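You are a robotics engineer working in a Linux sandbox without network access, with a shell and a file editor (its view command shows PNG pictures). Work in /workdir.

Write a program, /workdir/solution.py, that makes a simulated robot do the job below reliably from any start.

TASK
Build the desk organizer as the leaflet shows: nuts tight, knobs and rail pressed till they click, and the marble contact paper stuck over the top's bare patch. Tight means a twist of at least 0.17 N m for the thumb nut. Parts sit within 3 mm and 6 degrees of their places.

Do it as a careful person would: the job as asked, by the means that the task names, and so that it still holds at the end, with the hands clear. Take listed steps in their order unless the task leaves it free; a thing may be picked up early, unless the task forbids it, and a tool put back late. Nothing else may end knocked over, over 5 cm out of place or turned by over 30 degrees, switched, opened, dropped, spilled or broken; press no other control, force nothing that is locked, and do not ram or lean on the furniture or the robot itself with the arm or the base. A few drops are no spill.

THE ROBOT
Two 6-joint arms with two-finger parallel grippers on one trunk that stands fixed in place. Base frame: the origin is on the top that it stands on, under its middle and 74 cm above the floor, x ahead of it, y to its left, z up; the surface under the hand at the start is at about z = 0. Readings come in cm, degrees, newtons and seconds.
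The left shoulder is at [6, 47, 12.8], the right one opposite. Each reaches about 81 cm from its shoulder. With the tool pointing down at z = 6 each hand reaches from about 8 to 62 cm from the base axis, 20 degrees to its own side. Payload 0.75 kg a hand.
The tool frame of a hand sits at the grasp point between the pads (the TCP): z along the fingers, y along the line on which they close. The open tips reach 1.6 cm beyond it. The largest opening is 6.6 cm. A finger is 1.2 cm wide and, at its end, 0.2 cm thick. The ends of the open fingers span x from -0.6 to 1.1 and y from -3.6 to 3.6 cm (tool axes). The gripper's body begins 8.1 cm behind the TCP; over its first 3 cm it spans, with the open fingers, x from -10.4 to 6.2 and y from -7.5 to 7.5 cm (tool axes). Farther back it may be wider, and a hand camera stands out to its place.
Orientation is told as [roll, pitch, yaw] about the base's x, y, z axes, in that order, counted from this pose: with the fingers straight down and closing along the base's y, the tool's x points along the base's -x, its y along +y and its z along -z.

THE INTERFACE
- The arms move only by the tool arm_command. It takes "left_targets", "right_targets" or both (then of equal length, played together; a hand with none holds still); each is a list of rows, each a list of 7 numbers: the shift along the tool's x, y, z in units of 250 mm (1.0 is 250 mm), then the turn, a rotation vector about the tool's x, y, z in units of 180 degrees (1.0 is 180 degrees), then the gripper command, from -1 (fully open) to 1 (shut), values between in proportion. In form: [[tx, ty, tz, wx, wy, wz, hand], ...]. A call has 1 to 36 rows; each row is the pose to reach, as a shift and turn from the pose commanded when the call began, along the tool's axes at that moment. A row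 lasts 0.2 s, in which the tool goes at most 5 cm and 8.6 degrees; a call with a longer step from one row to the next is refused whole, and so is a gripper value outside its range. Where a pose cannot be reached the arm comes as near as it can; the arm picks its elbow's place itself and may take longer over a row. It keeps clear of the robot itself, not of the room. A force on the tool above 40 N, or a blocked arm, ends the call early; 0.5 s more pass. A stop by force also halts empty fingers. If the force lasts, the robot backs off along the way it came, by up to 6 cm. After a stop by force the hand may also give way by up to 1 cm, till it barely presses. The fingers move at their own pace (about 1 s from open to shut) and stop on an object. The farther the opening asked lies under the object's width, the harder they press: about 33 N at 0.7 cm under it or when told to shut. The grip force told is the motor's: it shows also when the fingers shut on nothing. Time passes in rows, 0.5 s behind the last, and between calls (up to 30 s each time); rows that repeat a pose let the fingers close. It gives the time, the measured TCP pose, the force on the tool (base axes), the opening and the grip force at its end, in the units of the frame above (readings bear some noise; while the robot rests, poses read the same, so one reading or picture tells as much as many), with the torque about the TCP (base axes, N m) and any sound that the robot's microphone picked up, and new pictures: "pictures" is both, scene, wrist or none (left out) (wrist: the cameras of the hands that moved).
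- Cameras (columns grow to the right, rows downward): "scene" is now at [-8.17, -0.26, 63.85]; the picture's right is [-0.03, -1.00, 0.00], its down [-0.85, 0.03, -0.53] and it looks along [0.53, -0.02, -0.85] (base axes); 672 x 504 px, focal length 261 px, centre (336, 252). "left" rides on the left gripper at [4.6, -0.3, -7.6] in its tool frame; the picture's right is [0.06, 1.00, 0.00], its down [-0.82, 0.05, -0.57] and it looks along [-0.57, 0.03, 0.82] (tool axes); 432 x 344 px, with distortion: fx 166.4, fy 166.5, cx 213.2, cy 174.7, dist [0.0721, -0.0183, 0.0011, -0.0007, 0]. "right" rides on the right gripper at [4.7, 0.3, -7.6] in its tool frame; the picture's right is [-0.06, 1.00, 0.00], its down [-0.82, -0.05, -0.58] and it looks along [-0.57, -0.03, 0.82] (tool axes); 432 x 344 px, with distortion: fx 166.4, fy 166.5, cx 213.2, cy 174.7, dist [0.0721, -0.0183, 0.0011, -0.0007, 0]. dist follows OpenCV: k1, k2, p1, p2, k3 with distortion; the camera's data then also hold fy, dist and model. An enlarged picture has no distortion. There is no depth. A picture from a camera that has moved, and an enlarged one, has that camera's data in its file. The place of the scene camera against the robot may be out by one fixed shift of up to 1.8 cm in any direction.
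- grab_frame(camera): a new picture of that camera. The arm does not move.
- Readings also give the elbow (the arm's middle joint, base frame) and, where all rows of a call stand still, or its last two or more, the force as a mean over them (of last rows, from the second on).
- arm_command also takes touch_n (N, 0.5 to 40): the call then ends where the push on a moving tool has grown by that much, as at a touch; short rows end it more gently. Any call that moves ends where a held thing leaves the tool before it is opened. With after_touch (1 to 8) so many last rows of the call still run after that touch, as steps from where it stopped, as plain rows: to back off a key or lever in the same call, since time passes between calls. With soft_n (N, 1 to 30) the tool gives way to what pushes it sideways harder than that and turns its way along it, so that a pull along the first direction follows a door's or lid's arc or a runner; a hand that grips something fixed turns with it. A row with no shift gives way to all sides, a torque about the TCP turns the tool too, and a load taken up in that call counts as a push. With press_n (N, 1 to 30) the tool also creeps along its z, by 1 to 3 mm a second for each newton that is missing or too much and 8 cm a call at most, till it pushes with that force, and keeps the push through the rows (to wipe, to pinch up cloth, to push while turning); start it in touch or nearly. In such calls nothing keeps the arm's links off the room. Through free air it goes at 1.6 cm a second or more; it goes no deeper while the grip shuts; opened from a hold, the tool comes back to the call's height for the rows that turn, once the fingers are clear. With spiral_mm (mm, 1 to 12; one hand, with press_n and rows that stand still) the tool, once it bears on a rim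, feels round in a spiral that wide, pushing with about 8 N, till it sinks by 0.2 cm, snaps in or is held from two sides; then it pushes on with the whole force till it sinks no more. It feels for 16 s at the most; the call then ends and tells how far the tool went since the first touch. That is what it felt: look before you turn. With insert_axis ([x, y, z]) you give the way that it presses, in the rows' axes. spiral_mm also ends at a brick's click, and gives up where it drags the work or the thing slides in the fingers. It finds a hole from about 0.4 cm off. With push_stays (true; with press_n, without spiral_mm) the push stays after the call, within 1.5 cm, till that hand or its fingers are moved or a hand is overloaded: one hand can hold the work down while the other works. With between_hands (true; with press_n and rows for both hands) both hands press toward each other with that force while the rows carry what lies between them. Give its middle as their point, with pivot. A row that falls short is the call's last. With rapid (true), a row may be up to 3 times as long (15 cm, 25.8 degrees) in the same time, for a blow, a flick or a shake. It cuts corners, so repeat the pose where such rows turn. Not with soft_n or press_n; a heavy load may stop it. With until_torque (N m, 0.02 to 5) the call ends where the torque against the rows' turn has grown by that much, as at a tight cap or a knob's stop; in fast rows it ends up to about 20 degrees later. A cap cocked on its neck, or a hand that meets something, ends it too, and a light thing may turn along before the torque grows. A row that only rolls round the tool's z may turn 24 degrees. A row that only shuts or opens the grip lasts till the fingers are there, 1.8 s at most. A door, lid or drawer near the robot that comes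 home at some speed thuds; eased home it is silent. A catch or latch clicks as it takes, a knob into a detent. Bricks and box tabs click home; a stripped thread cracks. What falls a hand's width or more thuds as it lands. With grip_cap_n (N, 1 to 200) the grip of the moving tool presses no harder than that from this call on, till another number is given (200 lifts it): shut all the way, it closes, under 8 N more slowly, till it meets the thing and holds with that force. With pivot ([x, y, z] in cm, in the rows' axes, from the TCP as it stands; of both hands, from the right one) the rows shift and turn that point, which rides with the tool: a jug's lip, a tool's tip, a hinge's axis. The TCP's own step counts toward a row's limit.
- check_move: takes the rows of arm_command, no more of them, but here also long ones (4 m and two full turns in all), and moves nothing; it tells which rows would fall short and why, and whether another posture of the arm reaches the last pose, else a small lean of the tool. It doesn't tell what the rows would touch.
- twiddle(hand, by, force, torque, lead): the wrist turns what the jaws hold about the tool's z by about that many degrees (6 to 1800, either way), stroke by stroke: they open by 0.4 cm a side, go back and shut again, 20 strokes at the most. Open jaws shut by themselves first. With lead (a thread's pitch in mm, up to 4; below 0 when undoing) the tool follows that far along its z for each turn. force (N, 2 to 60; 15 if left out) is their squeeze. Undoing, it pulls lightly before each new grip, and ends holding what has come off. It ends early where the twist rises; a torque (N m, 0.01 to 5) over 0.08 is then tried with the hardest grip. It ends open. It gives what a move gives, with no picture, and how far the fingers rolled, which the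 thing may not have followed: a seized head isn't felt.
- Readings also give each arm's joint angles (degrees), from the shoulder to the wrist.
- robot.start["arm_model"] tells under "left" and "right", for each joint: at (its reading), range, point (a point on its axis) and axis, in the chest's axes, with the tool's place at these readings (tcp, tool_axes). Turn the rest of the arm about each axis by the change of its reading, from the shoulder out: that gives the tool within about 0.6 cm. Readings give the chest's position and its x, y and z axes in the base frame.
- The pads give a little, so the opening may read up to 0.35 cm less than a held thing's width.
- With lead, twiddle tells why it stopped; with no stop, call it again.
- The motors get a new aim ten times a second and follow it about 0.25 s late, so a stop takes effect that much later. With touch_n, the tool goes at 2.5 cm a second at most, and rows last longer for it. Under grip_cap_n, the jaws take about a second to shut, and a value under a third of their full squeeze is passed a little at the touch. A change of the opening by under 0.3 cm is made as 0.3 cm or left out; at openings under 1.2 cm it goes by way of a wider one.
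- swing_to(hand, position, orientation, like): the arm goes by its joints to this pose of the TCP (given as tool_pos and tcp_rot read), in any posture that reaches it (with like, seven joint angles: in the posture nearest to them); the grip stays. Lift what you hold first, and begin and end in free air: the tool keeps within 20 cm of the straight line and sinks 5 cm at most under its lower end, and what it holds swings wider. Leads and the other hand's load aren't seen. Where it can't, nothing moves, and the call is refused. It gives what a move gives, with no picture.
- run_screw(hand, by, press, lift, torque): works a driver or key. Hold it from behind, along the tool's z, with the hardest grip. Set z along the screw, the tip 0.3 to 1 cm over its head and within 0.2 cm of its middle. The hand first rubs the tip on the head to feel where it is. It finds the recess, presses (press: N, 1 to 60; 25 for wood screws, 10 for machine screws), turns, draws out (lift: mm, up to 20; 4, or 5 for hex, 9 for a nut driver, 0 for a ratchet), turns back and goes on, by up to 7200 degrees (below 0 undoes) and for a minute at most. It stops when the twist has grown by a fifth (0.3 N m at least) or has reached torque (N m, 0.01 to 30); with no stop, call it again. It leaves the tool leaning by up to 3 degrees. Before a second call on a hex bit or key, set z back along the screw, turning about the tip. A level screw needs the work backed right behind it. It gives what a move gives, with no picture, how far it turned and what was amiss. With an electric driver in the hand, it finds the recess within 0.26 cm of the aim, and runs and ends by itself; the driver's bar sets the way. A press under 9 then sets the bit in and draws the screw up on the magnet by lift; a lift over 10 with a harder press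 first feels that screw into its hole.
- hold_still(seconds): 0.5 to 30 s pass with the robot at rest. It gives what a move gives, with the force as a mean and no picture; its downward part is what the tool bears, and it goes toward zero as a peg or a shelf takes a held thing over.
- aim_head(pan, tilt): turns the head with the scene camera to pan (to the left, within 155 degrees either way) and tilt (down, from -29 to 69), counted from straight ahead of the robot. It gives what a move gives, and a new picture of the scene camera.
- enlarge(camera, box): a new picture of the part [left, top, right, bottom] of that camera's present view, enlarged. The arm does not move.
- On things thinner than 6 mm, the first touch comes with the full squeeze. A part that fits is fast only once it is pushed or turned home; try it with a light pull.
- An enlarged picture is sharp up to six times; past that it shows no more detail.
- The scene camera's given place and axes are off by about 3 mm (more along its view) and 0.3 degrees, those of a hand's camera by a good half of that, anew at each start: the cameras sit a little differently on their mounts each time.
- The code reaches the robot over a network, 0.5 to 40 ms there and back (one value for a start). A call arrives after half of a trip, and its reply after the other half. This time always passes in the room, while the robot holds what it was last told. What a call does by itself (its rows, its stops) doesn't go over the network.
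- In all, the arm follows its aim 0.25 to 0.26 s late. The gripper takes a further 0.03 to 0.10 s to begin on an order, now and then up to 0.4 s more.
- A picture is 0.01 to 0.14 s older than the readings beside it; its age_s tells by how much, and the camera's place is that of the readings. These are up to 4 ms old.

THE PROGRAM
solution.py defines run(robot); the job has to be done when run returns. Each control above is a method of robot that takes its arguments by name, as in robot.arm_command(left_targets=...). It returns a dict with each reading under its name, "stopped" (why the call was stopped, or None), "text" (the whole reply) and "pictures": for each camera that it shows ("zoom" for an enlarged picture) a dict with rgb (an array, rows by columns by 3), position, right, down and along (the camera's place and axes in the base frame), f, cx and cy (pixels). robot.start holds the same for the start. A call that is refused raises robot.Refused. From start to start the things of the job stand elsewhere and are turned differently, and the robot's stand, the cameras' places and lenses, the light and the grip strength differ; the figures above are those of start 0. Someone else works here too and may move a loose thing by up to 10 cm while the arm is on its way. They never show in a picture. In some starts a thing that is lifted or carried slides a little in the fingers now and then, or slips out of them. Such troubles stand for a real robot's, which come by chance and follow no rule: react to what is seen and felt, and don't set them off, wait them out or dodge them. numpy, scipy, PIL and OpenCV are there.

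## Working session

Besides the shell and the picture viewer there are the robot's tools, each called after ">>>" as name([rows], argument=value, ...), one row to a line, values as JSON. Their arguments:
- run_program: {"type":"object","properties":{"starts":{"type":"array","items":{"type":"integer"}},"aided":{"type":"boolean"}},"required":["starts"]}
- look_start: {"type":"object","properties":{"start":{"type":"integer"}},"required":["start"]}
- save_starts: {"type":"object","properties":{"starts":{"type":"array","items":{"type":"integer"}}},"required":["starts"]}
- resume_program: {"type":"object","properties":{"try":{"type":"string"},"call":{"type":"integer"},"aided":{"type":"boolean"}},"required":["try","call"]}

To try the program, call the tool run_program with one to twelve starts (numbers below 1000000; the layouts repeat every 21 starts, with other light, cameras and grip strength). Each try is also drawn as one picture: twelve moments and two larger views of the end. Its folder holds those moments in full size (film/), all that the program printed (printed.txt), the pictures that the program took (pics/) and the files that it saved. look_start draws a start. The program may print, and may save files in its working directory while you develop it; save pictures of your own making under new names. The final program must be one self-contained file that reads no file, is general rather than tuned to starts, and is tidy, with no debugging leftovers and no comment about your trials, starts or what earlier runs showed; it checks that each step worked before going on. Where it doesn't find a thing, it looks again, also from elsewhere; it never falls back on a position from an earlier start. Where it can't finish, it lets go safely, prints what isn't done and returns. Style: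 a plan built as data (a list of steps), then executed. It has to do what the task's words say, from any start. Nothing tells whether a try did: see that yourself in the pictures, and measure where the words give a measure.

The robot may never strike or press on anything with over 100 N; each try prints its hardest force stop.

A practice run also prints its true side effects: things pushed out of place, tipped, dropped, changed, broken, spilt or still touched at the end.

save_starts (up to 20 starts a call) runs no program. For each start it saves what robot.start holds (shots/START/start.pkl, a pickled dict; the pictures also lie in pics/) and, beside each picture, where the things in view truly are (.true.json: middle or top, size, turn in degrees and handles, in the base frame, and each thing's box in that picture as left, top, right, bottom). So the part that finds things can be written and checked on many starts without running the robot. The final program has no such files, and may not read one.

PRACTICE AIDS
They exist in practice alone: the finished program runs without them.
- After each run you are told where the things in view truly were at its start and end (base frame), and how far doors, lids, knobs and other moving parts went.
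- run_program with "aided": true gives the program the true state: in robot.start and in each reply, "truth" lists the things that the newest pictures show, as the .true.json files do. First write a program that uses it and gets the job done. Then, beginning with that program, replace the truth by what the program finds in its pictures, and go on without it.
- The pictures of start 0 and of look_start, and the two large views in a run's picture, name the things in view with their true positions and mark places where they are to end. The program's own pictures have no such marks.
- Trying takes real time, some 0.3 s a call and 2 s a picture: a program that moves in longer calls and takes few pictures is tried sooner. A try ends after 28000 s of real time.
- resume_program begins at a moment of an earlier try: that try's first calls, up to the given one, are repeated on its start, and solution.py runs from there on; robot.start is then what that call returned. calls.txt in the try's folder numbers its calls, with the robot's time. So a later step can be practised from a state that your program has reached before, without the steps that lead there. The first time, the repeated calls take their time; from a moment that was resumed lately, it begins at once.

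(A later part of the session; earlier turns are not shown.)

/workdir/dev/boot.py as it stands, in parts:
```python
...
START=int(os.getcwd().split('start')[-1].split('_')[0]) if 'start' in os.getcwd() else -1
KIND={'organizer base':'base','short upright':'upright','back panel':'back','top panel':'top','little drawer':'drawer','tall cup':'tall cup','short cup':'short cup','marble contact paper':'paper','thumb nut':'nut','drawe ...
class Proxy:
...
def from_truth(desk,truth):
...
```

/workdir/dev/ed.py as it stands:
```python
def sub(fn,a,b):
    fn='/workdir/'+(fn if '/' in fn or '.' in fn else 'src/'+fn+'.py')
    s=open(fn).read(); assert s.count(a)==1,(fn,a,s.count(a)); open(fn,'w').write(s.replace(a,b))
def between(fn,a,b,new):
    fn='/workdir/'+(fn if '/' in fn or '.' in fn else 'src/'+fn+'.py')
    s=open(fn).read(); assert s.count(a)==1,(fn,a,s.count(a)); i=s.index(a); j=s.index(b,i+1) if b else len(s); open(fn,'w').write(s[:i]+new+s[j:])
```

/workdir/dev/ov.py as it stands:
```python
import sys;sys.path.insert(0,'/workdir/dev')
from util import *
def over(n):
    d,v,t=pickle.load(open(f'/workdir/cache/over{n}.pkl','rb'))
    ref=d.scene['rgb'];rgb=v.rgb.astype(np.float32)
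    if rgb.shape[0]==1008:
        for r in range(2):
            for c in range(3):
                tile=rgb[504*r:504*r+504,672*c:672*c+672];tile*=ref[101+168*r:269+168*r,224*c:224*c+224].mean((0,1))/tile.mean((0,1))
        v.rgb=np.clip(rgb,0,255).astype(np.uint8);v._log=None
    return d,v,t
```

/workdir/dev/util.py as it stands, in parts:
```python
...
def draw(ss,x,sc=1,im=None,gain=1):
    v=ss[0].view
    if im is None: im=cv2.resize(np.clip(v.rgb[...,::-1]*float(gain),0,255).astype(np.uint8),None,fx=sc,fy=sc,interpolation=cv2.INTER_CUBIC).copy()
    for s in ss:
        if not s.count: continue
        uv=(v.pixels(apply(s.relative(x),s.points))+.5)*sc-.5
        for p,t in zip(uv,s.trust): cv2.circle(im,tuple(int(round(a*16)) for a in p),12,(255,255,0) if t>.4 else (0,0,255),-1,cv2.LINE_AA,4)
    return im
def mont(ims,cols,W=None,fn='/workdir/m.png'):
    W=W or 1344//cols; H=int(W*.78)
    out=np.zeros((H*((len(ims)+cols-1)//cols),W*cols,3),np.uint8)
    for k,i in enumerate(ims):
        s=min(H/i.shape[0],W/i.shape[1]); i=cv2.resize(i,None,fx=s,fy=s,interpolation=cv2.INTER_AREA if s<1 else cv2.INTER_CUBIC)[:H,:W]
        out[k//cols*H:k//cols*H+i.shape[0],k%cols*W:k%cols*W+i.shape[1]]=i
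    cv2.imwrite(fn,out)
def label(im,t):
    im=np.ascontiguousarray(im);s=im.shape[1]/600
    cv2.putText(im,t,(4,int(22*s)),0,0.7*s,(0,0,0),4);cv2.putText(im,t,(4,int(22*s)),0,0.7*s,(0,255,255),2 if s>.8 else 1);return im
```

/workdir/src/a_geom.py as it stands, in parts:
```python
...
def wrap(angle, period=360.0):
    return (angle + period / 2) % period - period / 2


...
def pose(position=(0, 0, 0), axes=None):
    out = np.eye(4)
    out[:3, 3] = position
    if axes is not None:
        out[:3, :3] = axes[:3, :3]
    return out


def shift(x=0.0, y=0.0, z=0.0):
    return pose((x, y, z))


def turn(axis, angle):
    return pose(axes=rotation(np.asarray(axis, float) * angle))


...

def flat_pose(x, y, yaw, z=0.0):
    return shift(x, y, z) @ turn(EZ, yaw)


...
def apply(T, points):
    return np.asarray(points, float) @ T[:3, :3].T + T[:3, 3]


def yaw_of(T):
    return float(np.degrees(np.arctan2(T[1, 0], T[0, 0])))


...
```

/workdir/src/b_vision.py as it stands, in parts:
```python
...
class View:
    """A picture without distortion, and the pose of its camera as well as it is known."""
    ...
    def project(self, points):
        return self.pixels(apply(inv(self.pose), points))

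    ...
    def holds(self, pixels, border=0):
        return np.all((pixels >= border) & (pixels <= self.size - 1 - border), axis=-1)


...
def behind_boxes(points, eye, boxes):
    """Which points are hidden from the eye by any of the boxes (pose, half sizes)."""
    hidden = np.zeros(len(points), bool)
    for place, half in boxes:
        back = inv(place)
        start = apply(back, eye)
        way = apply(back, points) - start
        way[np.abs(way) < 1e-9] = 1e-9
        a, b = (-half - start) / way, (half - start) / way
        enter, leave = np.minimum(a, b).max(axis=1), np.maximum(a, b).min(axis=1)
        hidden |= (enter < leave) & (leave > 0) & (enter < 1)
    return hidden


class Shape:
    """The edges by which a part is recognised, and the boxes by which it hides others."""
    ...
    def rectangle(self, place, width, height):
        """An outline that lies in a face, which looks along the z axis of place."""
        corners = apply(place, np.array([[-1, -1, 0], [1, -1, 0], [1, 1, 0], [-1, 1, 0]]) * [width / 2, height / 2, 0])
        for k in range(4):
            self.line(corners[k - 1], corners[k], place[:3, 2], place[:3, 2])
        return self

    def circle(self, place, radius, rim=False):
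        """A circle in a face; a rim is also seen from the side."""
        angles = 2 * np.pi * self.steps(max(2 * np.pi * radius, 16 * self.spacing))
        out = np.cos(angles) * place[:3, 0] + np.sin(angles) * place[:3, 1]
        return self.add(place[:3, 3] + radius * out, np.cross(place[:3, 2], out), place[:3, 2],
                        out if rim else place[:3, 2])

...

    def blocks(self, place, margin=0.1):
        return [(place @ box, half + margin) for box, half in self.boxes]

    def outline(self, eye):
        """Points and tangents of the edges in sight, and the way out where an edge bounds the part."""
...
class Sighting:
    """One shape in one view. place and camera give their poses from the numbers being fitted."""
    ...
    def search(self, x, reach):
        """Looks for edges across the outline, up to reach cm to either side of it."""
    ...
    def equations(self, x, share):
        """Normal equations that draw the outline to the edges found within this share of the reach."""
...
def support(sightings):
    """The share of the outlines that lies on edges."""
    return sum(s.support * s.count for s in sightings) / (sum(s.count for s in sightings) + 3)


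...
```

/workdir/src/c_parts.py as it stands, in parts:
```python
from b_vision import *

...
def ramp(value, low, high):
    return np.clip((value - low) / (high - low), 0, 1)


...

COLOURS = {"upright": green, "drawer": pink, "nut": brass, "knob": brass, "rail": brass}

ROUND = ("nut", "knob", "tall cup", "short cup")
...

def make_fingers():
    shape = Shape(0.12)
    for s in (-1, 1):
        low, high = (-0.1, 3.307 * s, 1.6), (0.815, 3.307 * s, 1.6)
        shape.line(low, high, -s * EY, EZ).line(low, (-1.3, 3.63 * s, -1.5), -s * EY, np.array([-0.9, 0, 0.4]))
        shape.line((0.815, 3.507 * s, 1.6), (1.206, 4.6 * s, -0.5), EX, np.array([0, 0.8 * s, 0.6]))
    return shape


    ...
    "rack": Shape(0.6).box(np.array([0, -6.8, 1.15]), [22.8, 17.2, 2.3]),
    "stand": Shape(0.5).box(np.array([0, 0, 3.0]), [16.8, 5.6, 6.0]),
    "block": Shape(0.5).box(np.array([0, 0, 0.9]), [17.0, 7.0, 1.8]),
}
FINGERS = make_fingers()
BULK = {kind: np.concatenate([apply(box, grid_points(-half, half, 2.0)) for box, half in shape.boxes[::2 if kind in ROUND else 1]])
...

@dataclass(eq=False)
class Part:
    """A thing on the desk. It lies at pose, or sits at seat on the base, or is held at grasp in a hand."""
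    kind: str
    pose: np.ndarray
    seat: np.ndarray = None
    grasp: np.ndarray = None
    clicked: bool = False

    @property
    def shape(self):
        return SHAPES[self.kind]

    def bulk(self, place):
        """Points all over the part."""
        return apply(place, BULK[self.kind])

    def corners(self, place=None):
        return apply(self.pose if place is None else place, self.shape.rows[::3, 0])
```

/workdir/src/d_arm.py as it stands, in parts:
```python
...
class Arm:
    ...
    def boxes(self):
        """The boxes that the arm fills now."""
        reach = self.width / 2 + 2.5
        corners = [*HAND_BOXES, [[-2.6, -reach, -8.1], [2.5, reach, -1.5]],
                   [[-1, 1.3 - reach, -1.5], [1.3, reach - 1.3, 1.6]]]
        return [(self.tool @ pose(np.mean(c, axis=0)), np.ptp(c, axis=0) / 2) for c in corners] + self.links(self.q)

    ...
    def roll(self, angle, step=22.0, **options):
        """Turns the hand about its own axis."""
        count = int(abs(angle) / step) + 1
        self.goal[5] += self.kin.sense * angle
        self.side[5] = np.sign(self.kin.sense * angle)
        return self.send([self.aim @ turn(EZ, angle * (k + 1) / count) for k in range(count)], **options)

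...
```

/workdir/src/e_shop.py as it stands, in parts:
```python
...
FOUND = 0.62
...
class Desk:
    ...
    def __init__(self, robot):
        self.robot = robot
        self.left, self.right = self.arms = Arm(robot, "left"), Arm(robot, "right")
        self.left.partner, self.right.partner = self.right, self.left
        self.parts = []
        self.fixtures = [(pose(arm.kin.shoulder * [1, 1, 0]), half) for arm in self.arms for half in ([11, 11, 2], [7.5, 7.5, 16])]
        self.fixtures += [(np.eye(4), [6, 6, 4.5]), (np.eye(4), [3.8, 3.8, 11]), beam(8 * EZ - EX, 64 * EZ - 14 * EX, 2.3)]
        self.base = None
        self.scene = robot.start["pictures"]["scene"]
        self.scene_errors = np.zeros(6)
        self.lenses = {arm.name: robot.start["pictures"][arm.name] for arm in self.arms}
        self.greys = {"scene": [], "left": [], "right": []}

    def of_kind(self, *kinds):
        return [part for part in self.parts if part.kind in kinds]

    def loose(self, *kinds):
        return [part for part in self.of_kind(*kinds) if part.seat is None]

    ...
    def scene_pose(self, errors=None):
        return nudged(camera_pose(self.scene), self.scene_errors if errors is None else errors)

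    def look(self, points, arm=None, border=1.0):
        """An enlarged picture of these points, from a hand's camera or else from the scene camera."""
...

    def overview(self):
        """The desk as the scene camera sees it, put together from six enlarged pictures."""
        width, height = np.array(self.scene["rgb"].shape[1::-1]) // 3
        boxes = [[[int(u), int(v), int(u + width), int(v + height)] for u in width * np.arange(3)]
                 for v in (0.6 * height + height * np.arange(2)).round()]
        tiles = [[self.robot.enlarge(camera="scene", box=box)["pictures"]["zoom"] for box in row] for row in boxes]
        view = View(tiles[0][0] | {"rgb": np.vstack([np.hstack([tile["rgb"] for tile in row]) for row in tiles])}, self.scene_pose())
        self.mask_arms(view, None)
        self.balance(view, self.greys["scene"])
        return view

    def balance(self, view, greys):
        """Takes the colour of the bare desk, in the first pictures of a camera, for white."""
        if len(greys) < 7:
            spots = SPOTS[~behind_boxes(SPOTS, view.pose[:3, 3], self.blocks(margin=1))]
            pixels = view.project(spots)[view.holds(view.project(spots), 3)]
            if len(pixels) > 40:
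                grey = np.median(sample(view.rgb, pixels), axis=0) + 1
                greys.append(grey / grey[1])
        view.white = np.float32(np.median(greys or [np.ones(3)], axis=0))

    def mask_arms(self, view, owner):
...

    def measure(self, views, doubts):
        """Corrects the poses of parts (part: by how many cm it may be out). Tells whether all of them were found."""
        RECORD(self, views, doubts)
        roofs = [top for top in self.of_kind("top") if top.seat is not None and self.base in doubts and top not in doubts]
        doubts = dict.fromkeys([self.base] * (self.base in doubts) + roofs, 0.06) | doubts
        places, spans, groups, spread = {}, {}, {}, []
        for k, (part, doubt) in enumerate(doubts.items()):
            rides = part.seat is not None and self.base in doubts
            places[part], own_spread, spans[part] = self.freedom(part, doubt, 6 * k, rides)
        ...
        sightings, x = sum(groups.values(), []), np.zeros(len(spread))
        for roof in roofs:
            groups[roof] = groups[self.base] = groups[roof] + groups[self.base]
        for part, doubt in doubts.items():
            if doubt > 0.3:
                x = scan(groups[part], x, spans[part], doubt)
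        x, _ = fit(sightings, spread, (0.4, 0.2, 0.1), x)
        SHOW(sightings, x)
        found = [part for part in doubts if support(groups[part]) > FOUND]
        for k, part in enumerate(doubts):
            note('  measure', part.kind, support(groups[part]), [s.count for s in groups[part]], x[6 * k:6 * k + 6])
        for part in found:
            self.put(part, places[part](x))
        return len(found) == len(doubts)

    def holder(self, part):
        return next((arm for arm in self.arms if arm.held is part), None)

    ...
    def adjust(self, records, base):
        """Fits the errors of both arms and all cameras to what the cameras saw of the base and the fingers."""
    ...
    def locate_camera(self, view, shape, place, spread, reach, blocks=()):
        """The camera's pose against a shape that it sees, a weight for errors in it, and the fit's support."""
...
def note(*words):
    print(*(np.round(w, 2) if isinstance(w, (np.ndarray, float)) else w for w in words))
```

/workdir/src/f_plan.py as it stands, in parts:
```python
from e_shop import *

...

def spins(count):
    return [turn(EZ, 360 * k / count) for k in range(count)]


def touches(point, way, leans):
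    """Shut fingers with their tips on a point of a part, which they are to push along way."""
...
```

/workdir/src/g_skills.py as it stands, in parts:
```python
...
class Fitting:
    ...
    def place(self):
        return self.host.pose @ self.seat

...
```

```bash
cd /workdir/dev; cat > /tmp/e.py <<'E'
from ed import *
sub('f_plan','from e_shop import *','from e_survey import *')
sub('b_vision','''    def blocks(self, place, margin=0.1):''','''    def join(self, other, place):
        """Adds the edges of another shape."""
        points, *directions = other.rows.transpose(1, 0, 2) @ place[:3, :3].T
        return self.add(points + place[:3, 3], *directions)

    def blocks(self, place, margin=0.1):''')
sub('c_parts','''COLOURS = {"upright": green, "drawer": pink, "nut": brass, "knob": brass, "rail": brass}
''','''def brown(log):
    return ramp(log[..., 0] - log[..., 1], 0.06, 0.14) * ramp(log[..., 1] - log[..., 2], 0.12, 0.22)


def blue(log):
    return ramp(log[..., 2] - log[..., 1], 0.12, 0.22)


COLOURS = {"upright": green, "drawer": pink, "nut": brass, "knob": brass, "rail": brass, "block": brown, "bag": brown}
''')
sub('c_parts','''    "stand": Shape(0.5).box(np.array([0, 0, 3.0]), [16.8, 5.6, 6.0]),
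    "block": Shape(0.5).box(np.array([0, 0, 0.9]), [17.0, 7.0, 1.8]),
}
''','''    "stand": Shape(0.5).box(np.array([0, 0, 3.0]), [16.6, 5.6, 6.0]),
    "block": make_block(),
    "leaflet": make_leaflet(),
    "bag": Shape(0.8).box(np.array([0, 0, 8.0]), [28.0, 15.0, 16.0]),
}
# Where parts are kept: in the rack, on the peeling stand and in the block.
HOMES = [("rack", "top", shift(z=6.6) @ turn(EX, 90)), ("rack", "back", shift(0, -4.6, 3.6)),
         *(("rack", "upright", shift(x, y, 3.6)) for x, y in ((-6.3, -13.8), (6.3, -13.8), (0, -9.2))),
         ("stand", "paper", shift(0, -1.75, 6.0)), ("block", "rail", shift(0, 1.8, 1.8 - PEG)),
         *(("block", "knob", shift(x, -2.2, 1.8 - PEG)) for x in (-3.5, 3.5))]
for keeper, kept, home in HOMES[:6]:
    SHAPES[keeper].join(SHAPES[kept], home)
''')
sub('c_parts','''def make_fingers():''','''def make_block():
    shape = Shape(0.4).box(np.array([0, 0, 0.9]), [18.0, 7.0, 1.8])
    for k in (-1, 1):
        shape.circle(shift(7 * k, 1.8, 1.8), 0.34).circle(shift(3.5 * k, -2.2, 1.8), 0.34)
    return shape


def make_leaflet():
    face = turn(EX, 64) @ shift(y=15.15)
    shape = Shape(0.7).rectangle(face, 42.5, 30.3)
    shape.boxes.append((face @ shift(z=-3), np.array([21.25, 15.15, 3])))
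    return shape.rectangle(face @ shift(y=-1.15), 20.4, 26.4).rectangle(face @ shift(y=-1.15), 40.8, 8.8)


def make_fingers():''')
sub('c_parts','''    clicked: bool = False
''','''    clicked: bool = False
    # Of the last look: how many points of its outline were in sight, and the share of them that lay on edges.
    count: int = 0
    support: float = 0.0
''')
sub('e_shop','''        found = [part for part in doubts if support(groups[part]) > FOUND]
''','''        for part, group in groups.items():
            part.count, part.support = sum(sighting.count for sighting in group), support(group)
        found = [part for part in doubts if part.support > least]
''')
sub('e_shop','def measure(self, views, doubts):','def measure(self, views, doubts, least=FOUND):')
sub('e_shop','        self.base = None\n','        self.base = Part("base", np.eye(4))\n')
between('e_shop','    def overview(self):','    def balance(','''    def overview(self):
        """All that the scene camera sees, put together from nine enlarged pictures of evened brightness."""
        whole = self.robot.grab_frame(camera="scene")["pictures"]["scene"]["rgb"]
        height, width = whole.shape[0] // 3, whole.shape[1] // 3
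        zooms, tiles = [], []
        for v, u in itertools.product((0, height, 2 * height), (0, width, 2 * width)):
            zooms.append(self.robot.enlarge(camera="scene", box=[u, v, u + width, v + height])["pictures"]["zoom"])
            gain = whole[v:v + height, u:u + width].mean(axis=(0, 1)) / zooms[-1]["rgb"].mean(axis=(0, 1))
            tiles.append(np.uint8(np.minimum(gain * zooms[-1]["rgb"], 255)))
        view = View(zooms[0] | {"rgb": np.vstack([np.hstack(tiles[k:k + 3]) for k in (0, 3, 6)])}, self.scene_pose())
        self.mask_arms(view, None)
        self.balance(view, self.greys["scene"])
        return view

''')
E
python3 - < /tmp/e.py
cat > ../src/e_survey.py <<'E'
from e_shop import *


# ----------------------------------------------------------------------------
# Finding things on the desk.
# ----------------------------------------------------------------------------

# What there is, and how many of it, in the order in which it is looked for.
THINGS = {"base": 1, "rack": 1, "upright": 3, "back": 1, "top": 1, "stand": 1, "paper": 1, "leaflet": 1, "bag": 1,
          "block": 1, "drawer": 2, "tall cup": 1, "short cup": 1, "rail": 1, "nut": 2, "knob": 2}
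FURNITURE = ("rack", "stand", "block", "leaflet", "bag")
HUES = COLOURS | {"base": green, "top": green, "short cup": blue} | dict.fromkeys(("nut", "knob", "rail"), yellow)


def edge_maps(view):
    """For each of eight directions, how surely an edge runs that way at each pixel."""
    grey = view.log.mean(axis=2, keepdims=True)
    picture = cv2.GaussianBlur(0.58 * grey + 1.73 * (view.log - grey), (0, 0), 0.8)
    du, dv = (cv2.Sobel(picture, -1, *order, scale=1 / 8) for order in ((1, 0), (0, 1)))
    uu, uv, vv = (du * du).sum(2), (du * dv).sum(2), (dv * dv).sum(2)
    strength, twice = 255 * ramp(np.sqrt(uu + vv), 0.012, 0.05) * (view.masked == 0), np.arctan2(-2 * uv, vv - uu)
    return [np.uint8(strength * ramp(np.cos(twice - np.float32(k * np.pi / 4)), 0.6, 0.9)) for k in range(8)]


def guesses(desk, view, maps, kind, stance):
    """Scores and poses at which the outline of a thing that lies in this stance runs along edges."""
    shape, eye = SHAPES[kind], view.pose[:3, 3]
    step, middle = 2 * shape.spacing, apply(stance, shape.boxes[0][0][:3, 3])
    spots = np.array(np.meshgrid(np.arange(-3, 72, step), np.arange(-57, 72, step), middle[2])).reshape(3, -1).T
    spots = spots[view.holds(view.project(spots))]
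    reach = int(0.5 * step * view.f / np.median(apply(inv(view.pose), spots)[:, 2]) + 0.5)
    if kind in HUES:
        hue = cv2.dilate(HUES[kind](view.log), np.ones((5, 5)))
        maps = [np.uint8(edges * hue) for edges in maps]
        spots = spots[cv2.dilate(hue, np.ones((9, 9)))[tuple(view.project(spots).astype(int).T[::-1])] > 0.6]
    disc = cv2.getStructuringElement(cv2.MORPH_ELLIPSE, (2 * reach + 1,) * 2)
    maps = np.array([cv2.blur(cv2.dilate(edges, disc), disc.shape) for edges in maps])
    maps[:, [0, -1]] = maps[:, :, [0, -1]] = 60
    spots = spots[~behind_boxes(spots, eye, desk.blocks(margin=0.4))]
    cells = (spots / (16 * step)).round() @ [1000, 1, 0]
    radius = norm((apply(stance, BULK[kind]) - middle)[:, :2], axis=1).max()
    turns = spins(1 if kind in ROUND and abs(stance[2, 2]) > 0.99 else 2 * int(np.pi * radius / step))
    found = []
    for cell, spin in itertools.product(np.unique(cells), turns):
        near = spots[cells == cell]
        centre = near.mean(axis=0)
        T = pose(centre) @ spin @ pose(-middle) @ stance
        points, tangents, _ = shape.outline(apply(inv(T), eye))
        if len(points):
            some = np.linspace(0, len(points) - 1, 60).astype(int)
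            points, ahead = apply(T, points[some]), apply(T, (points + 0.01 * tangents)[some])
            ways = np.round(np.arctan2(*(view.project(ahead) - view.project(points)).T[::-1]) * 8 / np.pi).astype(int) % 8
            u, v = np.clip(view.project(points + (near - centre)[:, None]) + 0.5, 0, view.size - 1).astype(int).transpose(2, 0, 1)
            scores = maps[ways, v, u].mean(axis=1) / 255
            found.append((scores.max(), kind, pose(near[scores.argmax()] - centre) @ T))
    return found
E
cat > /tmp/e.py <<'E'
from ed import *
sub('f_plan','''def spins(count):
    return [turn(EZ, 360 * k / count) for k in range(count)]


''','')
sub('a_geom','''def flat_pose(''','''def spins(count):
    return [turn(EZ, 360 * k / count) for k in range(count)]


def flat_pose(''')
E
python3 - < /tmp/e.py
cat > /tmp/a.py <<'E'
from ov import *
from boot import from_truth
import time
for n in (21,27,30,33):
    d,v,t=over(n);d.base=Part('base',np.eye(4));tr=copy.copy(d);tr.parts=[];from_truth(tr,t)
    t0=time.time();maps=edge_maps(v);print(n,'maps',time.time()-t0)
    for k in ('base','rack','stand','leaflet','bag','block','drawer','tall cup','short cup','rail','nut','knob'):
        t0=time.time();g=sorted((x for s in STANCES.get(k,spins(1))[:2 if k=='rail' else 1] for x in guesses(d,v,maps,k,s)),key=lambda x:-x[0])
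        top=[]
        for x in g:
            if all(gap(x[2],y[2])[0]>3 for y in top): top.append(x)
            if len(top)==4: break
        print(' ',k,f'{time.time()-t0:.1f}s',' '.join(f'{s:.2f}@{T[0,3]:.0f},{T[1,3]:.0f},{yaw_of(T):.0f}' for s,_,T in top),'| true',' '.join(f'{p.pose[0,3]:.0f},{p.pose[1,3]:.0f},{yaw_of(p.pose):.0f}' for p in tr.of_kind(k)))
        for s,_,T in top[:THINGS[k]]:
            d.parts.append(Part(k,T));d.parts+=[Part(b,T@h) for a,b,h in HOMES[:6] if a==k]
E
python3 - < /tmp/a.py
```

```text
21 maps 0.3405296802520752
  base 3.2s 0.97@32,2,-87 0.69@31,9,93 0.50@31,-1,87 0.47@33,-9,-87 | true 32,1,-87
  rack 5.1s 0.95@42,38,-78 0.90@72,-0,-88 0.89@77,7,-83 0.88@77,18,-83 | true 42,36,-81
  stand 3.4s 0.91@67,20,-87 0.90@59,15,93 0.89@66,16,80 0.89@62,8,-93 | true 37,-27,-98
  leaflet 2.8s 1.00@32,24,-173 0.97@62,-52,121 0.95@35,64,76 0.87@62,6,38 | true 
  bag 0.5s 0.74@42,65,93 0.62@37,-55,46 0.56@31,-49,-174 0.54@31,-52,-168 | true 
  block 0.7s 0.95@47,2,-88 0.66@27,-57,0 0.65@58,-57,180 0.64@64,-57,0 | true 
  drawer 0.6s 0.90@33,-44,180 0.84@49,-27,-80 0.61@16,-50,-70 0.58@31,-55,130 | true 48,-29,103 32,-45,-179
  tall cup 0.3s 0.81@8,-6,0 0.79@48,-56,0 0.76@66,-6,0 0.75@1,0,0 | true 16,-27,-104
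  short cup 0.0s 0.50@32,-57,0 0.14@1,2,0 0.04@59,-13,0 | true 9,-8,-84
  rail 13.6s 0.87@49,-3,47 0.51@32,33,102 0.50@39,48,47 0.49@31,39,93 | true 49,-5,46
  nut 0.1s 0.96@63,-25,0 0.59@22,-7,0 0.35@54,1,0 0.26@64,-12,0 | true 22,-8,173 63,-27,103
  knob 0.1s 0.46@62,-25,0 0.33@63,-11,0 0.27@65,-1,0 0.27@63,-5,0 | true 19,10,72
27 maps 0.24513697624206543
  base 3.1s 0.91@32,-7,93 0.71@33,-14,-87 0.43@33,4,-100 0.41@30,14,-83 | true 32,-6,94
  rack 3.1s 0.93@40,25,-83 0.88@75,-16,-97 0.88@56,-12,78 0.88@75,-5,-97 | true 39,27,-85
  stand 2.2s 0.92@64,-12,-87 0.90@30,21,93 0.90@39,-34,-93 0.90@64,8,-87 | true 38,-33,-95
  leaflet 1.9s 1.00@18,39,-173 1.00@62,-52,121 1.00@40,70,76 1.00@-2,50,-128 | true 
  bag 0.5s 0.92@43,57,-87 0.67@37,-57,46 0.65@40,-57,-151 0.61@34,-57,-163 | true 
  block 0.7s 0.97@47,-4,-88 0.60@47,-7,92 0.51@50,-4,126 0.47@51,1,175 | true 
  drawer 0.7s 0.88@61,-42,0 0.83@50,-30,-50 0.64@19,-57,120 0.62@56,-36,140 | true 48,-29,-50 60,-40,-4
  tall cup 0.2s 0.95@24,-48,0 0.84@4,42,0 0.80@29,5,0 0.79@8,43,0 | true 23,-47,-151
  short cup 0.1s 0.82@49,-50,0 0.56@2,-3,0 0.31@52,-53,0 0.09@46,-31,0 | true 48,-49,6
  rail 15.8s 0.84@19,-6,68 0.49@34,24,102 0.49@24,-8,-112 0.45@21,-3,-112 | true 19,-4,69
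  nut 0.2s 0.91@39,-47,0 0.90@27,-34,0 0.53@54,-5,0 0.51@46,13,0 | true 38,-46,144 26,-32,9
  knob 0.2s 0.77@54,-5,0 0.76@45,13,0 0.32@38,-46,0 0.31@65,-23,0 | true 44,14,-84 53,-4,74
30 maps 0.24148774147033691
  base 3.3s 0.92@25,5,-104 0.57@26,12,76 0.54@23,-3,-104 0.49@23,1,73 | true 25,4,-106
  rack 3.2s 0.95@48,38,-92 0.90@73,-4,-88 0.88@61,12,102 0.87@60,-6,83 | true 48,36,-91
  stand 2.5s 0.91@63,16,-87 0.90@60,12,100 0.90@67,13,80 0.89@68,18,-80 | true 45,-26,-87
  leaflet 2.1s 0.99@62,-52,121 0.97@29,21,-173 0.78@58,3,-90 0.75@30,-54,107 | true 
  bag 0.6s 0.67@43,65,87 0.57@47,41,93 0.54@37,-49,0 0.52@47,34,-93 | true 
  block 0.9s 0.74@46,4,-88 0.62@27,-57,-165 0.56@33,-57,180 0.51@46,7,92 | true 
  drawer 0.5s 0.91@60,-29,-60 0.89@40,-43,0 0.67@15,-50,-70 0.65@19,-54,110 | true 59,-30,-61 40,-44,-179
  tall cup 0.2s 0.86@31,-44,0 0.78@48,-56,0 0.78@18,-56,0 0.75@65,6,0 | true 31,-45,-122
  short cup 0.1s 0.73@32,-25,0 0.48@32,-57,0 0.40@1,1,0 0.19@1,5,0 | true 32,-26,83
  rail 15.7s 0.85@46,19,177 0.54@37,35,-90 0.48@37,31,-81 0.47@50,24,-6 | true 46,17,176
  nut 0.1s 0.83@16,-23,0 0.68@22,-21,0 0.56@55,25,0 0.47@53,-2,0 | true 22,-23,73 16,-25,141
  knob 0.1s 0.91@54,25,0 0.90@52,-2,0 0.45@65,-3,0 0.43@64,-8,0 | true 52,-3,137 54,24,43
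33 maps 0.21833419799804688
  base 3.4s 0.98@35,3,-90 0.66@35,10,87 0.48@35,-9,93 0.42@34,0,104 | true 34,4,-90
  rack 3.0s 0.93@34,36,-88 0.89@73,-6,-88 0.88@56,3,88 0.88@61,10,102 | true 34,37,-88
  stand 2.1s 0.92@47,1,-100 0.92@68,15,-87 0.90@60,10,93 0.89@54,0,100 | true 40,-28,-87
  leaflet 1.7s 1.00@61,-52,121 1.00@29,29,-173 0.94@12,-48,83 0.88@40,41,73 | true 
  bag 0.5s 0.68@43,61,-93 0.57@43,65,93 0.54@42,49,75 0.54@37,-51,168 | true 
  block 0.6s 0.56@67,-57,-58 0.55@27,-57,-141 0.50@71,-57,63 0.48@32,-57,-156 | true 
  drawer 0.5s 0.91@51,-18,-60 0.63@19,-53,-60 0.58@46,-57,-50 0.56@19,-56,100 | true 50,-17,-56 46,-40,-178
  tall cup 0.2s 0.90@17,-28,0 0.79@3,43,0 0.79@7,42,0 0.78@2,-41,0 | true 17,-27,28
  short cup 0.1s 0.71@16,5,0 0.61@2,-2,0 0.04@60,3,0 0.01@11,50,0 | true 15,5,104
  rail 20.8s 0.47@25,29,93 0.46@43,2,71 0.44@53,1,70 0.43@65,-55,171 | true 50,2,-100
  nut 0.1s 0.96@27,-29,0 0.94@22,-17,0 0.54@53,15,0 0.37@69,13,0 | true 26,-28,119 22,-16,145
  knob 0.2s 0.90@53,15,0 0.50@69,14,0 0.44@64,-17,0 0.44@64,-11,0 | true 53,-1,-83 52,16,4
```

```bash
cd /workdir/dev; cat > /tmp/e.py <<'E'
from ed import *
between('e_survey','# What there is, and how','def edge_maps','''# What there is, and how many of it, in the order in which it is looked for.
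THINGS = {"base": 1, "leaflet": 1, "rack": 1, "upright": 3, "back": 1, "top": 1, "bag": 1, "block": 1, "drawer": 2,
          "stand": 1, "paper": 1, "short cup": 1, "tall cup": 1, "rail": 1, "nut": 2, "knob": 2}
FURNITURE = ("rack", "stand", "block", "leaflet", "bag")
HUES = COLOURS | {"base": green, "top": green, "short cup": blue} | dict.fromkeys(("nut", "knob", "rail"), yellow)


''')
sub('e_survey','''    maps[:, [0, -1]] = maps[:, :, [0, -1]] = 60
    spots = spots[~behind_boxes(spots, eye, desk.blocks(margin=0.4))]
    cells = (spots / (16 * step)).round() @ [1000, 1, 0]
''','''    maps -= np.minimum(maps, np.roll(maps, 4, axis=0) // 2)
    maps[:, [0, -1]] = maps[:, :, [0, -1]] = 100
    spots = spots[~behind_boxes(spots, eye, desk.blocks(margin=0.4) + desk.fixtures)]
    cells = (spots / 12).round() @ [1000, 1, 0]
''')
sub('e_survey','''        if len(points):
''','''        if len(points) and (kind != "leaflet" or T[0, 1] > 0.8):
''')
open('/workdir/src/e_survey.py','a').write('''

def missing(desk, kind):
    return THINGS[kind] - len(desk.of_kind(kind))


def admit(desk, rivals, eye, doubt):
    """Takes a closer look at a spot, and notes the likeliest of the things that may be there."""
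    view = desk.look(rivals[0].corners(), eye, 2.5)
    least = 0.45 if rivals[0].kind in FURNITURE else FOUND
    rivals = [part for part in rivals if desk.measure([view], {part: doubt}, least)]
    part = max(rivals, key=lambda part: part.count * part.shape.spacing * (part.support - 0.6), default=None)
    if part and missing(desk, part.kind) and all(gap(part.pose, other.pose)[0] > 1.5 for other in desk.loose(*SMALL, *PANELS)):
        note('found', part.kind, part.pose[:3, 3], yaw_of(part.pose), part.count, part.support)
        desk.parts.append(part)
        if part.kind == "base":
            desk.base = part


def hunt(desk, view, eye, kinds):
    """Looks for what is missing of these kinds: where it is kept, then all over a view."""
    maps = edge_maps(view)
    for kind in kinds:
        for place in [holder.pose @ home for keeper, kept, home in HOMES if kept == kind for holder in desk.of_kind(keeper)]:
            if missing(desk, kind):
                admit(desk, [Part(kind, place)], eye, 0.35 if kind in SMALL else 0.8)
        alike = ("nut", "knob") if kind in ("nut", "knob") else [kind]
        options = sorted((option for other in alike for stance in LIES.get(other, spins(1)) if missing(desk, kind)
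                          for option in guesses(desk, view, maps, other, stance)), key=lambda option: -option[0])
        for _ in range(6):
            if not (missing(desk, kind) and options and options[0][0] > 0.25):
                break
            rivals, spot, best = [], options[0][1], options[0][0]
            for score, middle, part in options:
                if score > 0.7 * best and norm(middle - spot) < 2.2 and all(
                        other.kind != part.kind or gap(other.pose, part.pose)[1] > 25 for other in rivals):
                    rivals.append(part)
            admit(desk, rivals[:6], eye, 2.5 * SHAPES[kind].spacing + 0.2)
            options = [option for option in options if norm(option[1] - spot) >= 2.2]
''')
sub('e_survey','found.append((scores.max(), kind, pose(near[scores.argmax()] - centre) @ T))','''spot = near[scores.argmax()]
            found.append((scores.max(), spot, Part(kind, pose(spot - centre) @ T)))''')
sub('c_parts','''

@dataclass(eq=False)
class Part:''','''# How a part may be found lying there.
LIES = STANCES | dict.fromkeys((*PANELS, "paper"), [])


@dataclass(eq=False)
class Part:''')
sub('b_vision','a, b = (-half - start) / way, (half - start) / way','a, b = -(start + half) / way, (half - start) / way')
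E
python3 - < /tmp/e.py
cat > sv.py <<'E'
from ov import *
from boot import from_truth
import time,e_shop,e_survey
def quiet(*w): pass
e_shop.note=e_survey.note=quiet
def sketch(v,d):
    im=v.rgb[...,::-1].copy()
    for p in d.parts:
        s=Sighting(v,p.shape,lambda x:p.pose,None,d.blocks(p),COLOURS.get(p.kind));s.search(np.zeros(1),.1);s.equations(np.zeros(1),.25);draw([s],np.zeros(1),im=im)
    return im
def compare(d,t):
    tr=copy.copy(d);tr.parts=[];from_truth(tr,t);out=[];off=(d.base.pose-tr.base.pose)[:2,3]
    for k in THINGS:
        for p in d.of_kind(k):
            u=min(tr.of_kind(k),key=lambda u:gap(u.pose,p.pose)[0],default=None);bad=p.support<.75
            s=f'{k}:{p.support:.2f}'
            if u:
                c=apply(p.pose,[0,0,2.05]) if k=='rail' else p.pose[:3,3]
                e=norm(c[:2]-u.pose[:2,3]-off);a=0 if k in ROUND else wrap(yaw_of(p.pose)-yaw_of(u.pose),180 if k=='rail' else 360)
                if e>1.5 or abs(a)>4: s+=f'!!({e:.1f},{a:.0f})@{c[0]:.0f},{c[1]:.0f}';bad=True
            if k=='rail': s+=f'z{p.pose[2,3]:.1f}';bad=True
            if k in('bag','leaflet','block'): s+=f'@{p.pose[0,3]:.0f},{p.pose[1,3]:.0f},{yaw_of(p.pose):.0f}';bad=True
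            if bad: out.append(s)
        if missing(d,k): out.append(f'MISSING:{k}({len(d.of_kind(k))}/{len(tr.of_kind(k))})')
    return ' '.join(out)
if __name__=='__main__':
    for n in map(int,sys.argv[1:]):
        d,v,t=over(n);d.base=Part('base',np.eye(4));looks=[]
        d.look=lambda *a:looks.append(1) or v
        t0=time.time();hunt(d,v,None,THINGS)
        print(n,f'{time.time()-t0:.0f}s',len(looks),compare(d,t),flush=True)
        cv2.imwrite(f'/tmp/sv{n}.png',sketch(v,d))
E
python3 sv.py $(seq 21 30) > /tmp/o1 2>&1 & python3 sv.py $(seq 31 40) > /tmp/o2 2>&1; wait; cat /tmp/o1 /tmp/o2
```

```text
Traceback (most recent call last):
  File "/workdir/dev/sv.py", line 30, in <module>
    t0=time.time();hunt(d,v,None,THINGS)
                   ~~~~^^^^^^^^^^^^^^^^^
  File "/workdir/src/e_survey.py", line 96, in hunt
    admit(desk, rivals[:6], eye, 2.5 * SHAPES[kind].spacing + 0.2)
    ~~~~~^^^^^^^^^^^^^^^^^^^^^^^^^^^^^^^^^^^^^^^^^^^^^^^^^^^^^^^^^
  File "/workdir/src/e_survey.py", line 69, in admit
    rivals = [part for part in rivals if desk.measure([view], {part: doubt}, least)]
                                         ~~~~~~~~~~~~^^^^^^^^^^^^^^^^^^^^^^^^^^^^^^
  File "/workdir/src/e_shop.py", line 141, in measure
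    RECORD(self, views, doubts)
    ~~~~~~^^^^^^^^^^^^^^^^^^^^^
  File "/workdir/dev/boot.py", line 85, in record
    pickle.dump((desk,views,doubts),open(f'rec/{COUNT[0]+1:03d}.pkl','wb'))
    ~~~~~~~~~~~^^^^^^^^^^^^^^^^^^^^^^^^^^^^^^^^^^^^^^^^^^^^^^^^^^^^^^^^^^^^
_pickle.PicklingError: Can't pickle <function <lambda> at 0x7f08157d99e0>: attribute lookup <lambda> on __main__ failed
Traceback (most recent call last):
  File "/workdir/dev/sv.py", line 30, in <module>
    t0=time.time();hunt(d,v,None,THINGS)
                   ~~~~^^^^^^^^^^^^^^^^^
  File "/workdir/src/e_survey.py", line 96, in hunt
    admit(desk, rivals[:6], eye, 2.5 * SHAPES[kind].spacing + 0.2)
    ~~~~~^^^^^^^^^^^^^^^^^^^^^^^^^^^^^^^^^^^^^^^^^^^^^^^^^^^^^^^^^
  File "/workdir/src/e_survey.py", line 69, in admit
    rivals = [part for part in rivals if desk.measure([view], {part: doubt}, least)]
                                         ~~~~~~~~~~~~^^^^^^^^^^^^^^^^^^^^^^^^^^^^^^
  File "/workdir/src/e_shop.py", line 141, in measure
    RECORD(self, views, doubts)
    ~~~~~~^^^^^^^^^^^^^^^^^^^^^
  File "/workdir/dev/boot.py", line 85, in record
    pickle.dump((desk,views,doubts),open(f'rec/{COUNT[0]+1:03d}.pkl','wb'))
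    ~~~~~~~~~~~^^^^^^^^^^^^^^^^^^^^^^^^^^^^^^^^^^^^^^^^^^^^^^^^^^^^^^^^^^^^
_pickle.PicklingError: Can't pickle <function <lambda> at 0x7fec718d59e0>: attribute lookup <lambda> on __main__ failed
```

```bash
cd /workdir/dev; rm -rf rec fits; sed -i 's/^e_shop.note=e_survey.note=quiet/e_shop.SHOW=e_shop.RECORD=e_shop.note=e_survey.note=quiet/' sv.py
python3 sv.py $(seq 21 30) > /tmp/o1 2>&1 & python3 sv.py $(seq 31 40) > /tmp/o2 2>&1; wait; cat /tmp/o1 /tmp/o2
```

```text
21 34s 27 leaflet:0.99@57,6,-90 bag:0.93@42,64,90 block:0.98@47,2,-89 stand:0.75!!(27.0,-173)@41,1 paper:0.77!!(27.5,-171)@43,1 rail:0.97z-0.0 MISSING:nut(1/2) MISSING:knob(1/1)
22 33s 22 leaflet:0.99@57,8,-89 bag:0.96@43,63,-90 block:0.99@46,3,-90 stand:0.59!!(25.5,-4)@43,3 paper:0.94!!(26.0,6)@42,3 rail:0.98z-0.0
23 30s 22 leaflet:0.97@54,-2,-89 bag:0.98@39,62,90 block:0.99@42,1,-90 rail:0.97z0.6
24 31s 25 leaflet:0.99@54,6,-92 bag:0.85@44,57,90 block:0.49@50,3,-1 stand:0.72!!(35.3,1)@43,-2 paper:0.92!!(35.3,2)@42,-2 rail:0.65!!(39.3,-14)@22,28z0.0
25 37s 28 leaflet:0.79@60,-6,-90 bag:0.65@43,54,90 block:0.64@33,73,178 stand:0.76!!(29.2,-178)@41,-7 paper:0.97!!(29.7,-178)@43,-7 rail:0.95z0.0 MISSING:knob(1/1)
26 21s 23 leaflet:0.99@55,-9,-87 bag:0.98@42,52,-90 block:0.99@46,-9,-99 stand:0.76!!(29.6,169)@41,-8 paper:0.85!!(29.5,170)@43,-9 rail:0.62!!(5.2,1)@49,-9z1.1
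27 34s 24 leaflet:0.99@58,-4,-90 bag:0.86@44,56,91 block:0.99@47,-4,-90 stand:0.84!!(29.5,-175)@41,-5 paper:0.90!!(29.7,-174)@43,-5 rail:0.98z0.0
28 35s 27 leaflet:0.99@53,-5,-90 bag:0.92@39,56,-90 block:0.99@42,-5,-90 stand:0.82!!(34.0,12)@38,-4 paper:0.91!!(33.3,10)@35,-4 MISSING:rail(0/1) MISSING:nut(1/1)
29 34s 29 leaflet:0.81@60,4,-90 bag:0.75@45,62,-90 block:0.96@48,0,-87 stand:0.69!!(31.1,176)@46,0 paper:0.66!!(33.5,175)@48,0 MISSING:rail(0/1)
30 32s 22 leaflet:0.98@58,4,-90 bag:0.75@43,64,90 block:0.72@46,4,-90 rail:0.95z0.0
31 34s 24 leaflet:0.97@59,1,-91 bag:0.75@44,61,-91 block:0.90@49,7,-114 stand:0.78!!(63.4,152)@27,35 paper:0.87!!(62.5,155)@29,34 rail:0.93z0.6 knob:0.68 knob:0.65
32 29s 25 leaflet:0.77@54,7,-89 bag:0.66@42,64,-90 block:0.92@47,5,-91 stand:0.82!!(34.2,0)@46,5 paper:0.96!!(34.2,-1)@44,5 rail:0.92z0.6
33 34s 30 leaflet:0.96@58,1,-90 bag:0.95@43,62,-90 block:0.97@49,1,-100 stand:0.83!!(30.6,-14)@47,1 paper:0.95!!(31.0,-13)@45,2 MISSING:rail(0/1) MISSING:knob(1/2)
34 41s 24 leaflet:0.99@56,7,-91 bag:0.94@42,62,-90 block:0.99@41,8,-90 stand:0.81!!(36.3,-8)@38,8 paper:0.95!!(37.2,-9)@37,8 rail:0.97z0.0
35 35s 22 leaflet:0.99@56,-5,-87 bag:0.97@43,56,90 block:0.99@46,-1,-88 drawer:0.88!!(0.3,179)@58,-35 stand:0.73!!(31.7,158)@46,-1 paper:0.74!!(32.2,152)@48,-2 rail:0.98z-0.0 MISSING:nut(1/2)
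36 29s 24 leaflet:0.99@54,-4,-91 bag:0.71@40,58,-89 block:0.97@42,-3,-90 stand:0.68!!(27.0,8)@39,-3 paper:0.73!!(27.5,5)@36,-2 rail:0.96z-0.0 MISSING:knob(1/2)
37 35s 24 leaflet:0.83@46,5,-87 bag:0.70@32,63,93 block:0.83@35,2,-90 stand:0.66!!(34.1,-15)@34,3 paper:0.92!!(34.5,-15)@32,3 rail:0.97z-0.0
38 28s 24 leaflet:0.98@53,2,-84 bag:0.64@43,62,-90 block:0.98@45,1,-90 drawer:0.63 stand:0.73!!(31.2,16)@45,2 paper:0.86!!(30.7,17)@43,2 rail:0.92z-0.0 knob:0.64
39 31s 22 leaflet:0.99@56,2,-90 bag:0.69@42,64,90 block:0.99@45,3,-90 stand:0.64!!(31.0,8)@43,4 paper:0.96!!(30.8,12)@41,4 rail:0.75z-0.0
40 37s 24 leaflet:0.99@59,14,-89 bag:0.93@45,63,-90 block:0.85@48,2,-90 stand:0.59!!(29.1,-27)@45,2 paper:0.83!!(30.0,-17)@44,3 rail:0.97z-0.0
```

```bash
cd /workdir/dev; cat > /tmp/e.py <<'E'
from ed import *
sub('c_parts','''COLOURS = {"upright": green, "drawer": pink, "nut": brass, "knob": brass, "rail": brass, "block": brown, "bag": brown}
''','''def plain(log):
    return ramp(np.ptp(log, axis=-1), 0.4, 0.25)


COLOURS = {"upright": green, "drawer": pink, "nut": brass, "knob": brass, "rail": brass, "block": brown, "bag": brown,
           "stand": plain}
''')
between('e_survey','def edge_maps(view):','def guesses','''def edge_maps(view):
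    """For each of eight directions, how surely an edge runs that way at each pixel."""
    grey = view.log.mean(axis=2, keepdims=True)
    picture = cv2.GaussianBlur(0.58 * grey + 1.73 * (view.log - grey), (0, 0), 0.8)
    du, dv = (cv2.Sobel(picture, -1, *order, scale=1 / 8) for order in ((1, 0), (0, 1)))
    uu, uv, vv = (du * du).sum(2), (du * dv).sum(2), (dv * dv).sum(2)
    strength, twice = 255 * ramp(np.sqrt(uu + vv), 0.012, 0.05), np.arctan2(-2 * uv, vv - uu)
    return [np.uint8(strength * ramp(np.cos(twice - np.float32(k * np.pi / 4)), 0.6, 0.9)) for k in range(8)]


def unexplained(desk, view):
    """The pixels that lie neither on an arm nor on an edge of something known."""
    known = view.masked.copy()
    for part in desk.parts:
        sighting = Sighting(view, part.shape, lambda x: part.pose, blocks=desk.blocks(part))
        sighting.search(None, 0.0)
        for pixel in sighting.origins.round().astype(int).tolist():
            cv2.circle(known, pixel, 3, 1, -1)
    return known == 0


''')
sub('e_survey','''    if kind in HUES:
        hue = cv2.dilate(HUES[kind](view.log), np.ones((5, 5)))
        maps = [np.uint8(edges * hue) for edges in maps]
        spots = spots[cv2.dilate(hue, np.ones((9, 9)))[tuple(view.project(spots).astype(int).T[::-1])] > 0.6]
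    disc = cv2.getStructuringElement(cv2.MORPH_ELLIPSE, (2 * reach + 1,) * 2)
    maps = np.array([cv2.blur(cv2.dilate(edges, disc), disc.shape) for edges in maps])
''','''    hue = cv2.dilate(HUES.get(kind, plain)(view.log), np.ones((5, 5))) * unexplained(desk, view)
    spots = spots[cv2.dilate(hue, np.ones((9, 9)))[tuple(view.project(spots).astype(int).T[::-1])] > 0.6]
    disc = cv2.getStructuringElement(cv2.MORPH_ELLIPSE, (2 * reach + 1,) * 2)
    maps = np.array([cv2.blur(cv2.dilate(np.uint8(edges * hue), disc), disc.shape) for edges in maps])
''')
sub('dev/sv.py','t0=time.time();hunt(d,v,None,THINGS)','''t0=time.time();hunt(d,v,None,['base'])
        d.adjust([(None,None,*d.locate_camera(v,d.base.shape,d.base.pose,[3]*6,1.0)[:2])],d.base.pose);v.pose=d.scene_pose()
        hunt(d,v,None,THINGS)''')
sub('dev/sv.py',""";bad=True
            if bad""","""
            if bad""")
E
python3 - < /tmp/e.py
cat > svall.sh <<'E'
python3 sv.py $(seq 21 30) > /tmp/o1 2>&1 & python3 sv.py $(seq 31 40) > /tmp/o2 2>&1; wait; cat /tmp/o1 /tmp/o2
E
sh svall.sh
```

```text
21 32s 24 rail:0.98z-0.0 MISSING:nut(1/2) MISSING:knob(1/1)
22 31s 22 rail:0.98z-0.0
23 37s 22 rail:0.93z0.6
24 27s 24 block:0.46@50,2,179 rail:0.77z0.0
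25 32s 23 block:0.48@26,71,12 rail:0.97z-0.0 MISSING:knob(1/1)
26 36s 25 rail:0.98z0.6
27 32s 24 rail:0.99z-0.0
28 29s 27 MISSING:rail(0/1) MISSING:nut(1/1)
29 29s 22 stand:0.68!!(48.1,151)@54,15 paper:0.79!!(49.8,152)@56,14 rail:0.96z-0.0
30 33s 22 rail:0.95z-0.0
31 38s 24 rail:0.91z0.6 knob:0.65 knob:0.68
32 35s 24 rail:0.91z0.6
33 40s 28 rack:0.66!!(46.1,-23)@60,-2 MISSING:upright(0/3) back:0.79!!(45.1,-23)@56,-0 top:0.62!!(45.8,-24)@60,-2 block:0.65@28,34,89 rail:0.92z0.0 knob:0.67 MISSING:knob(1/2)
34 39s 24 rail:0.99z-0.0
35 34s 22 stand:0.68!!(23.5,-13)@57,-15 paper:0.75!!(23.8,-13)@55,-15 rail:0.97z-0.0 MISSING:nut(1/2)
36 28s 24 rail:0.95z-0.0
37 31s 24 block:0.62@34,3,-90 stand:0.69!!(48.4,167)@42,15 paper:0.82!!(50.0,169)@44,15 rail:0.97z-0.0
38 25s 24 drawer:0.62 rail:0.92z-0.0 knob:0.65
39 28s 22 rail:0.71z-0.0
40 37s 24 rail:0.98z-0.0
```

```bash
cd /workdir/dev; cat > crop.py <<'E'
from ov import *
ims=[]
for a in sys.argv[1:]:
    n,x,y,r,hue=a.split(',');d,v,t=over(int(n));u=v.project([float(x),float(y),1.5]).astype(int);r=int(r)
    box=np.s_[max(u[1]-int(.78*r),0):u[1]+int(.78*r),u[0]-r:u[0]+r]
    h=globals()[hue](v.log[box]);ims+=[label(cv2.resize(cv2.imread(f'/tmp/sv{n}.png')[box],(448,349),interpolation=cv2.INTER_CUBIC),n),cv2.cvtColor(np.uint8(255*h),cv2.COLOR_GRAY2BGR)]
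    l=v.log[u[1],u[0]];print(a,np.round([l[0]-l[1],l[1]-l[2],l[1]],2))
mont(ims,6,280)
E
python3 crop.py 21,22,-7,40,yellow 21,19,11,40,yellow 24,43,0,150,brown 25,47,-5,150,brown 33,49,1,150,brown 37,35,2,150,brown 28,18,-20,130,yellow 35,29,-40,60,yellow 31,44,-9,50,yellow 38,22,-48,130,pink 39,47,-17,100,yellow 33,53,-1,50,yellow
```

```text
21,22,-7,40,yellow [ 0.03 -0.01  5.32]
21,19,11,40,yellow [0.07 0.05 4.83]
24,43,0,150,brown [0.16 0.15 5.17]
25,47,-5,150,brown [0.16 0.13 4.87]
33,49,1,150,brown [0.27 0.31 4.66]
37,35,2,150,brown [0.18 0.13 4.68]
28,18,-20,130,yellow [ 0.02 -0.07  5.17]
35,29,-40,60,yellow [0.18 0.38 4.81]
31,44,-9,50,yellow [ 0.04 -0.04  5.08]
38,22,-48,130,pink [ 0.08 -0.01  5.37]
39,47,-17,100,yellow [0.11 0.08 4.94]
33,53,-1,50,yellow [0.34 0.54 4.3 ]
```

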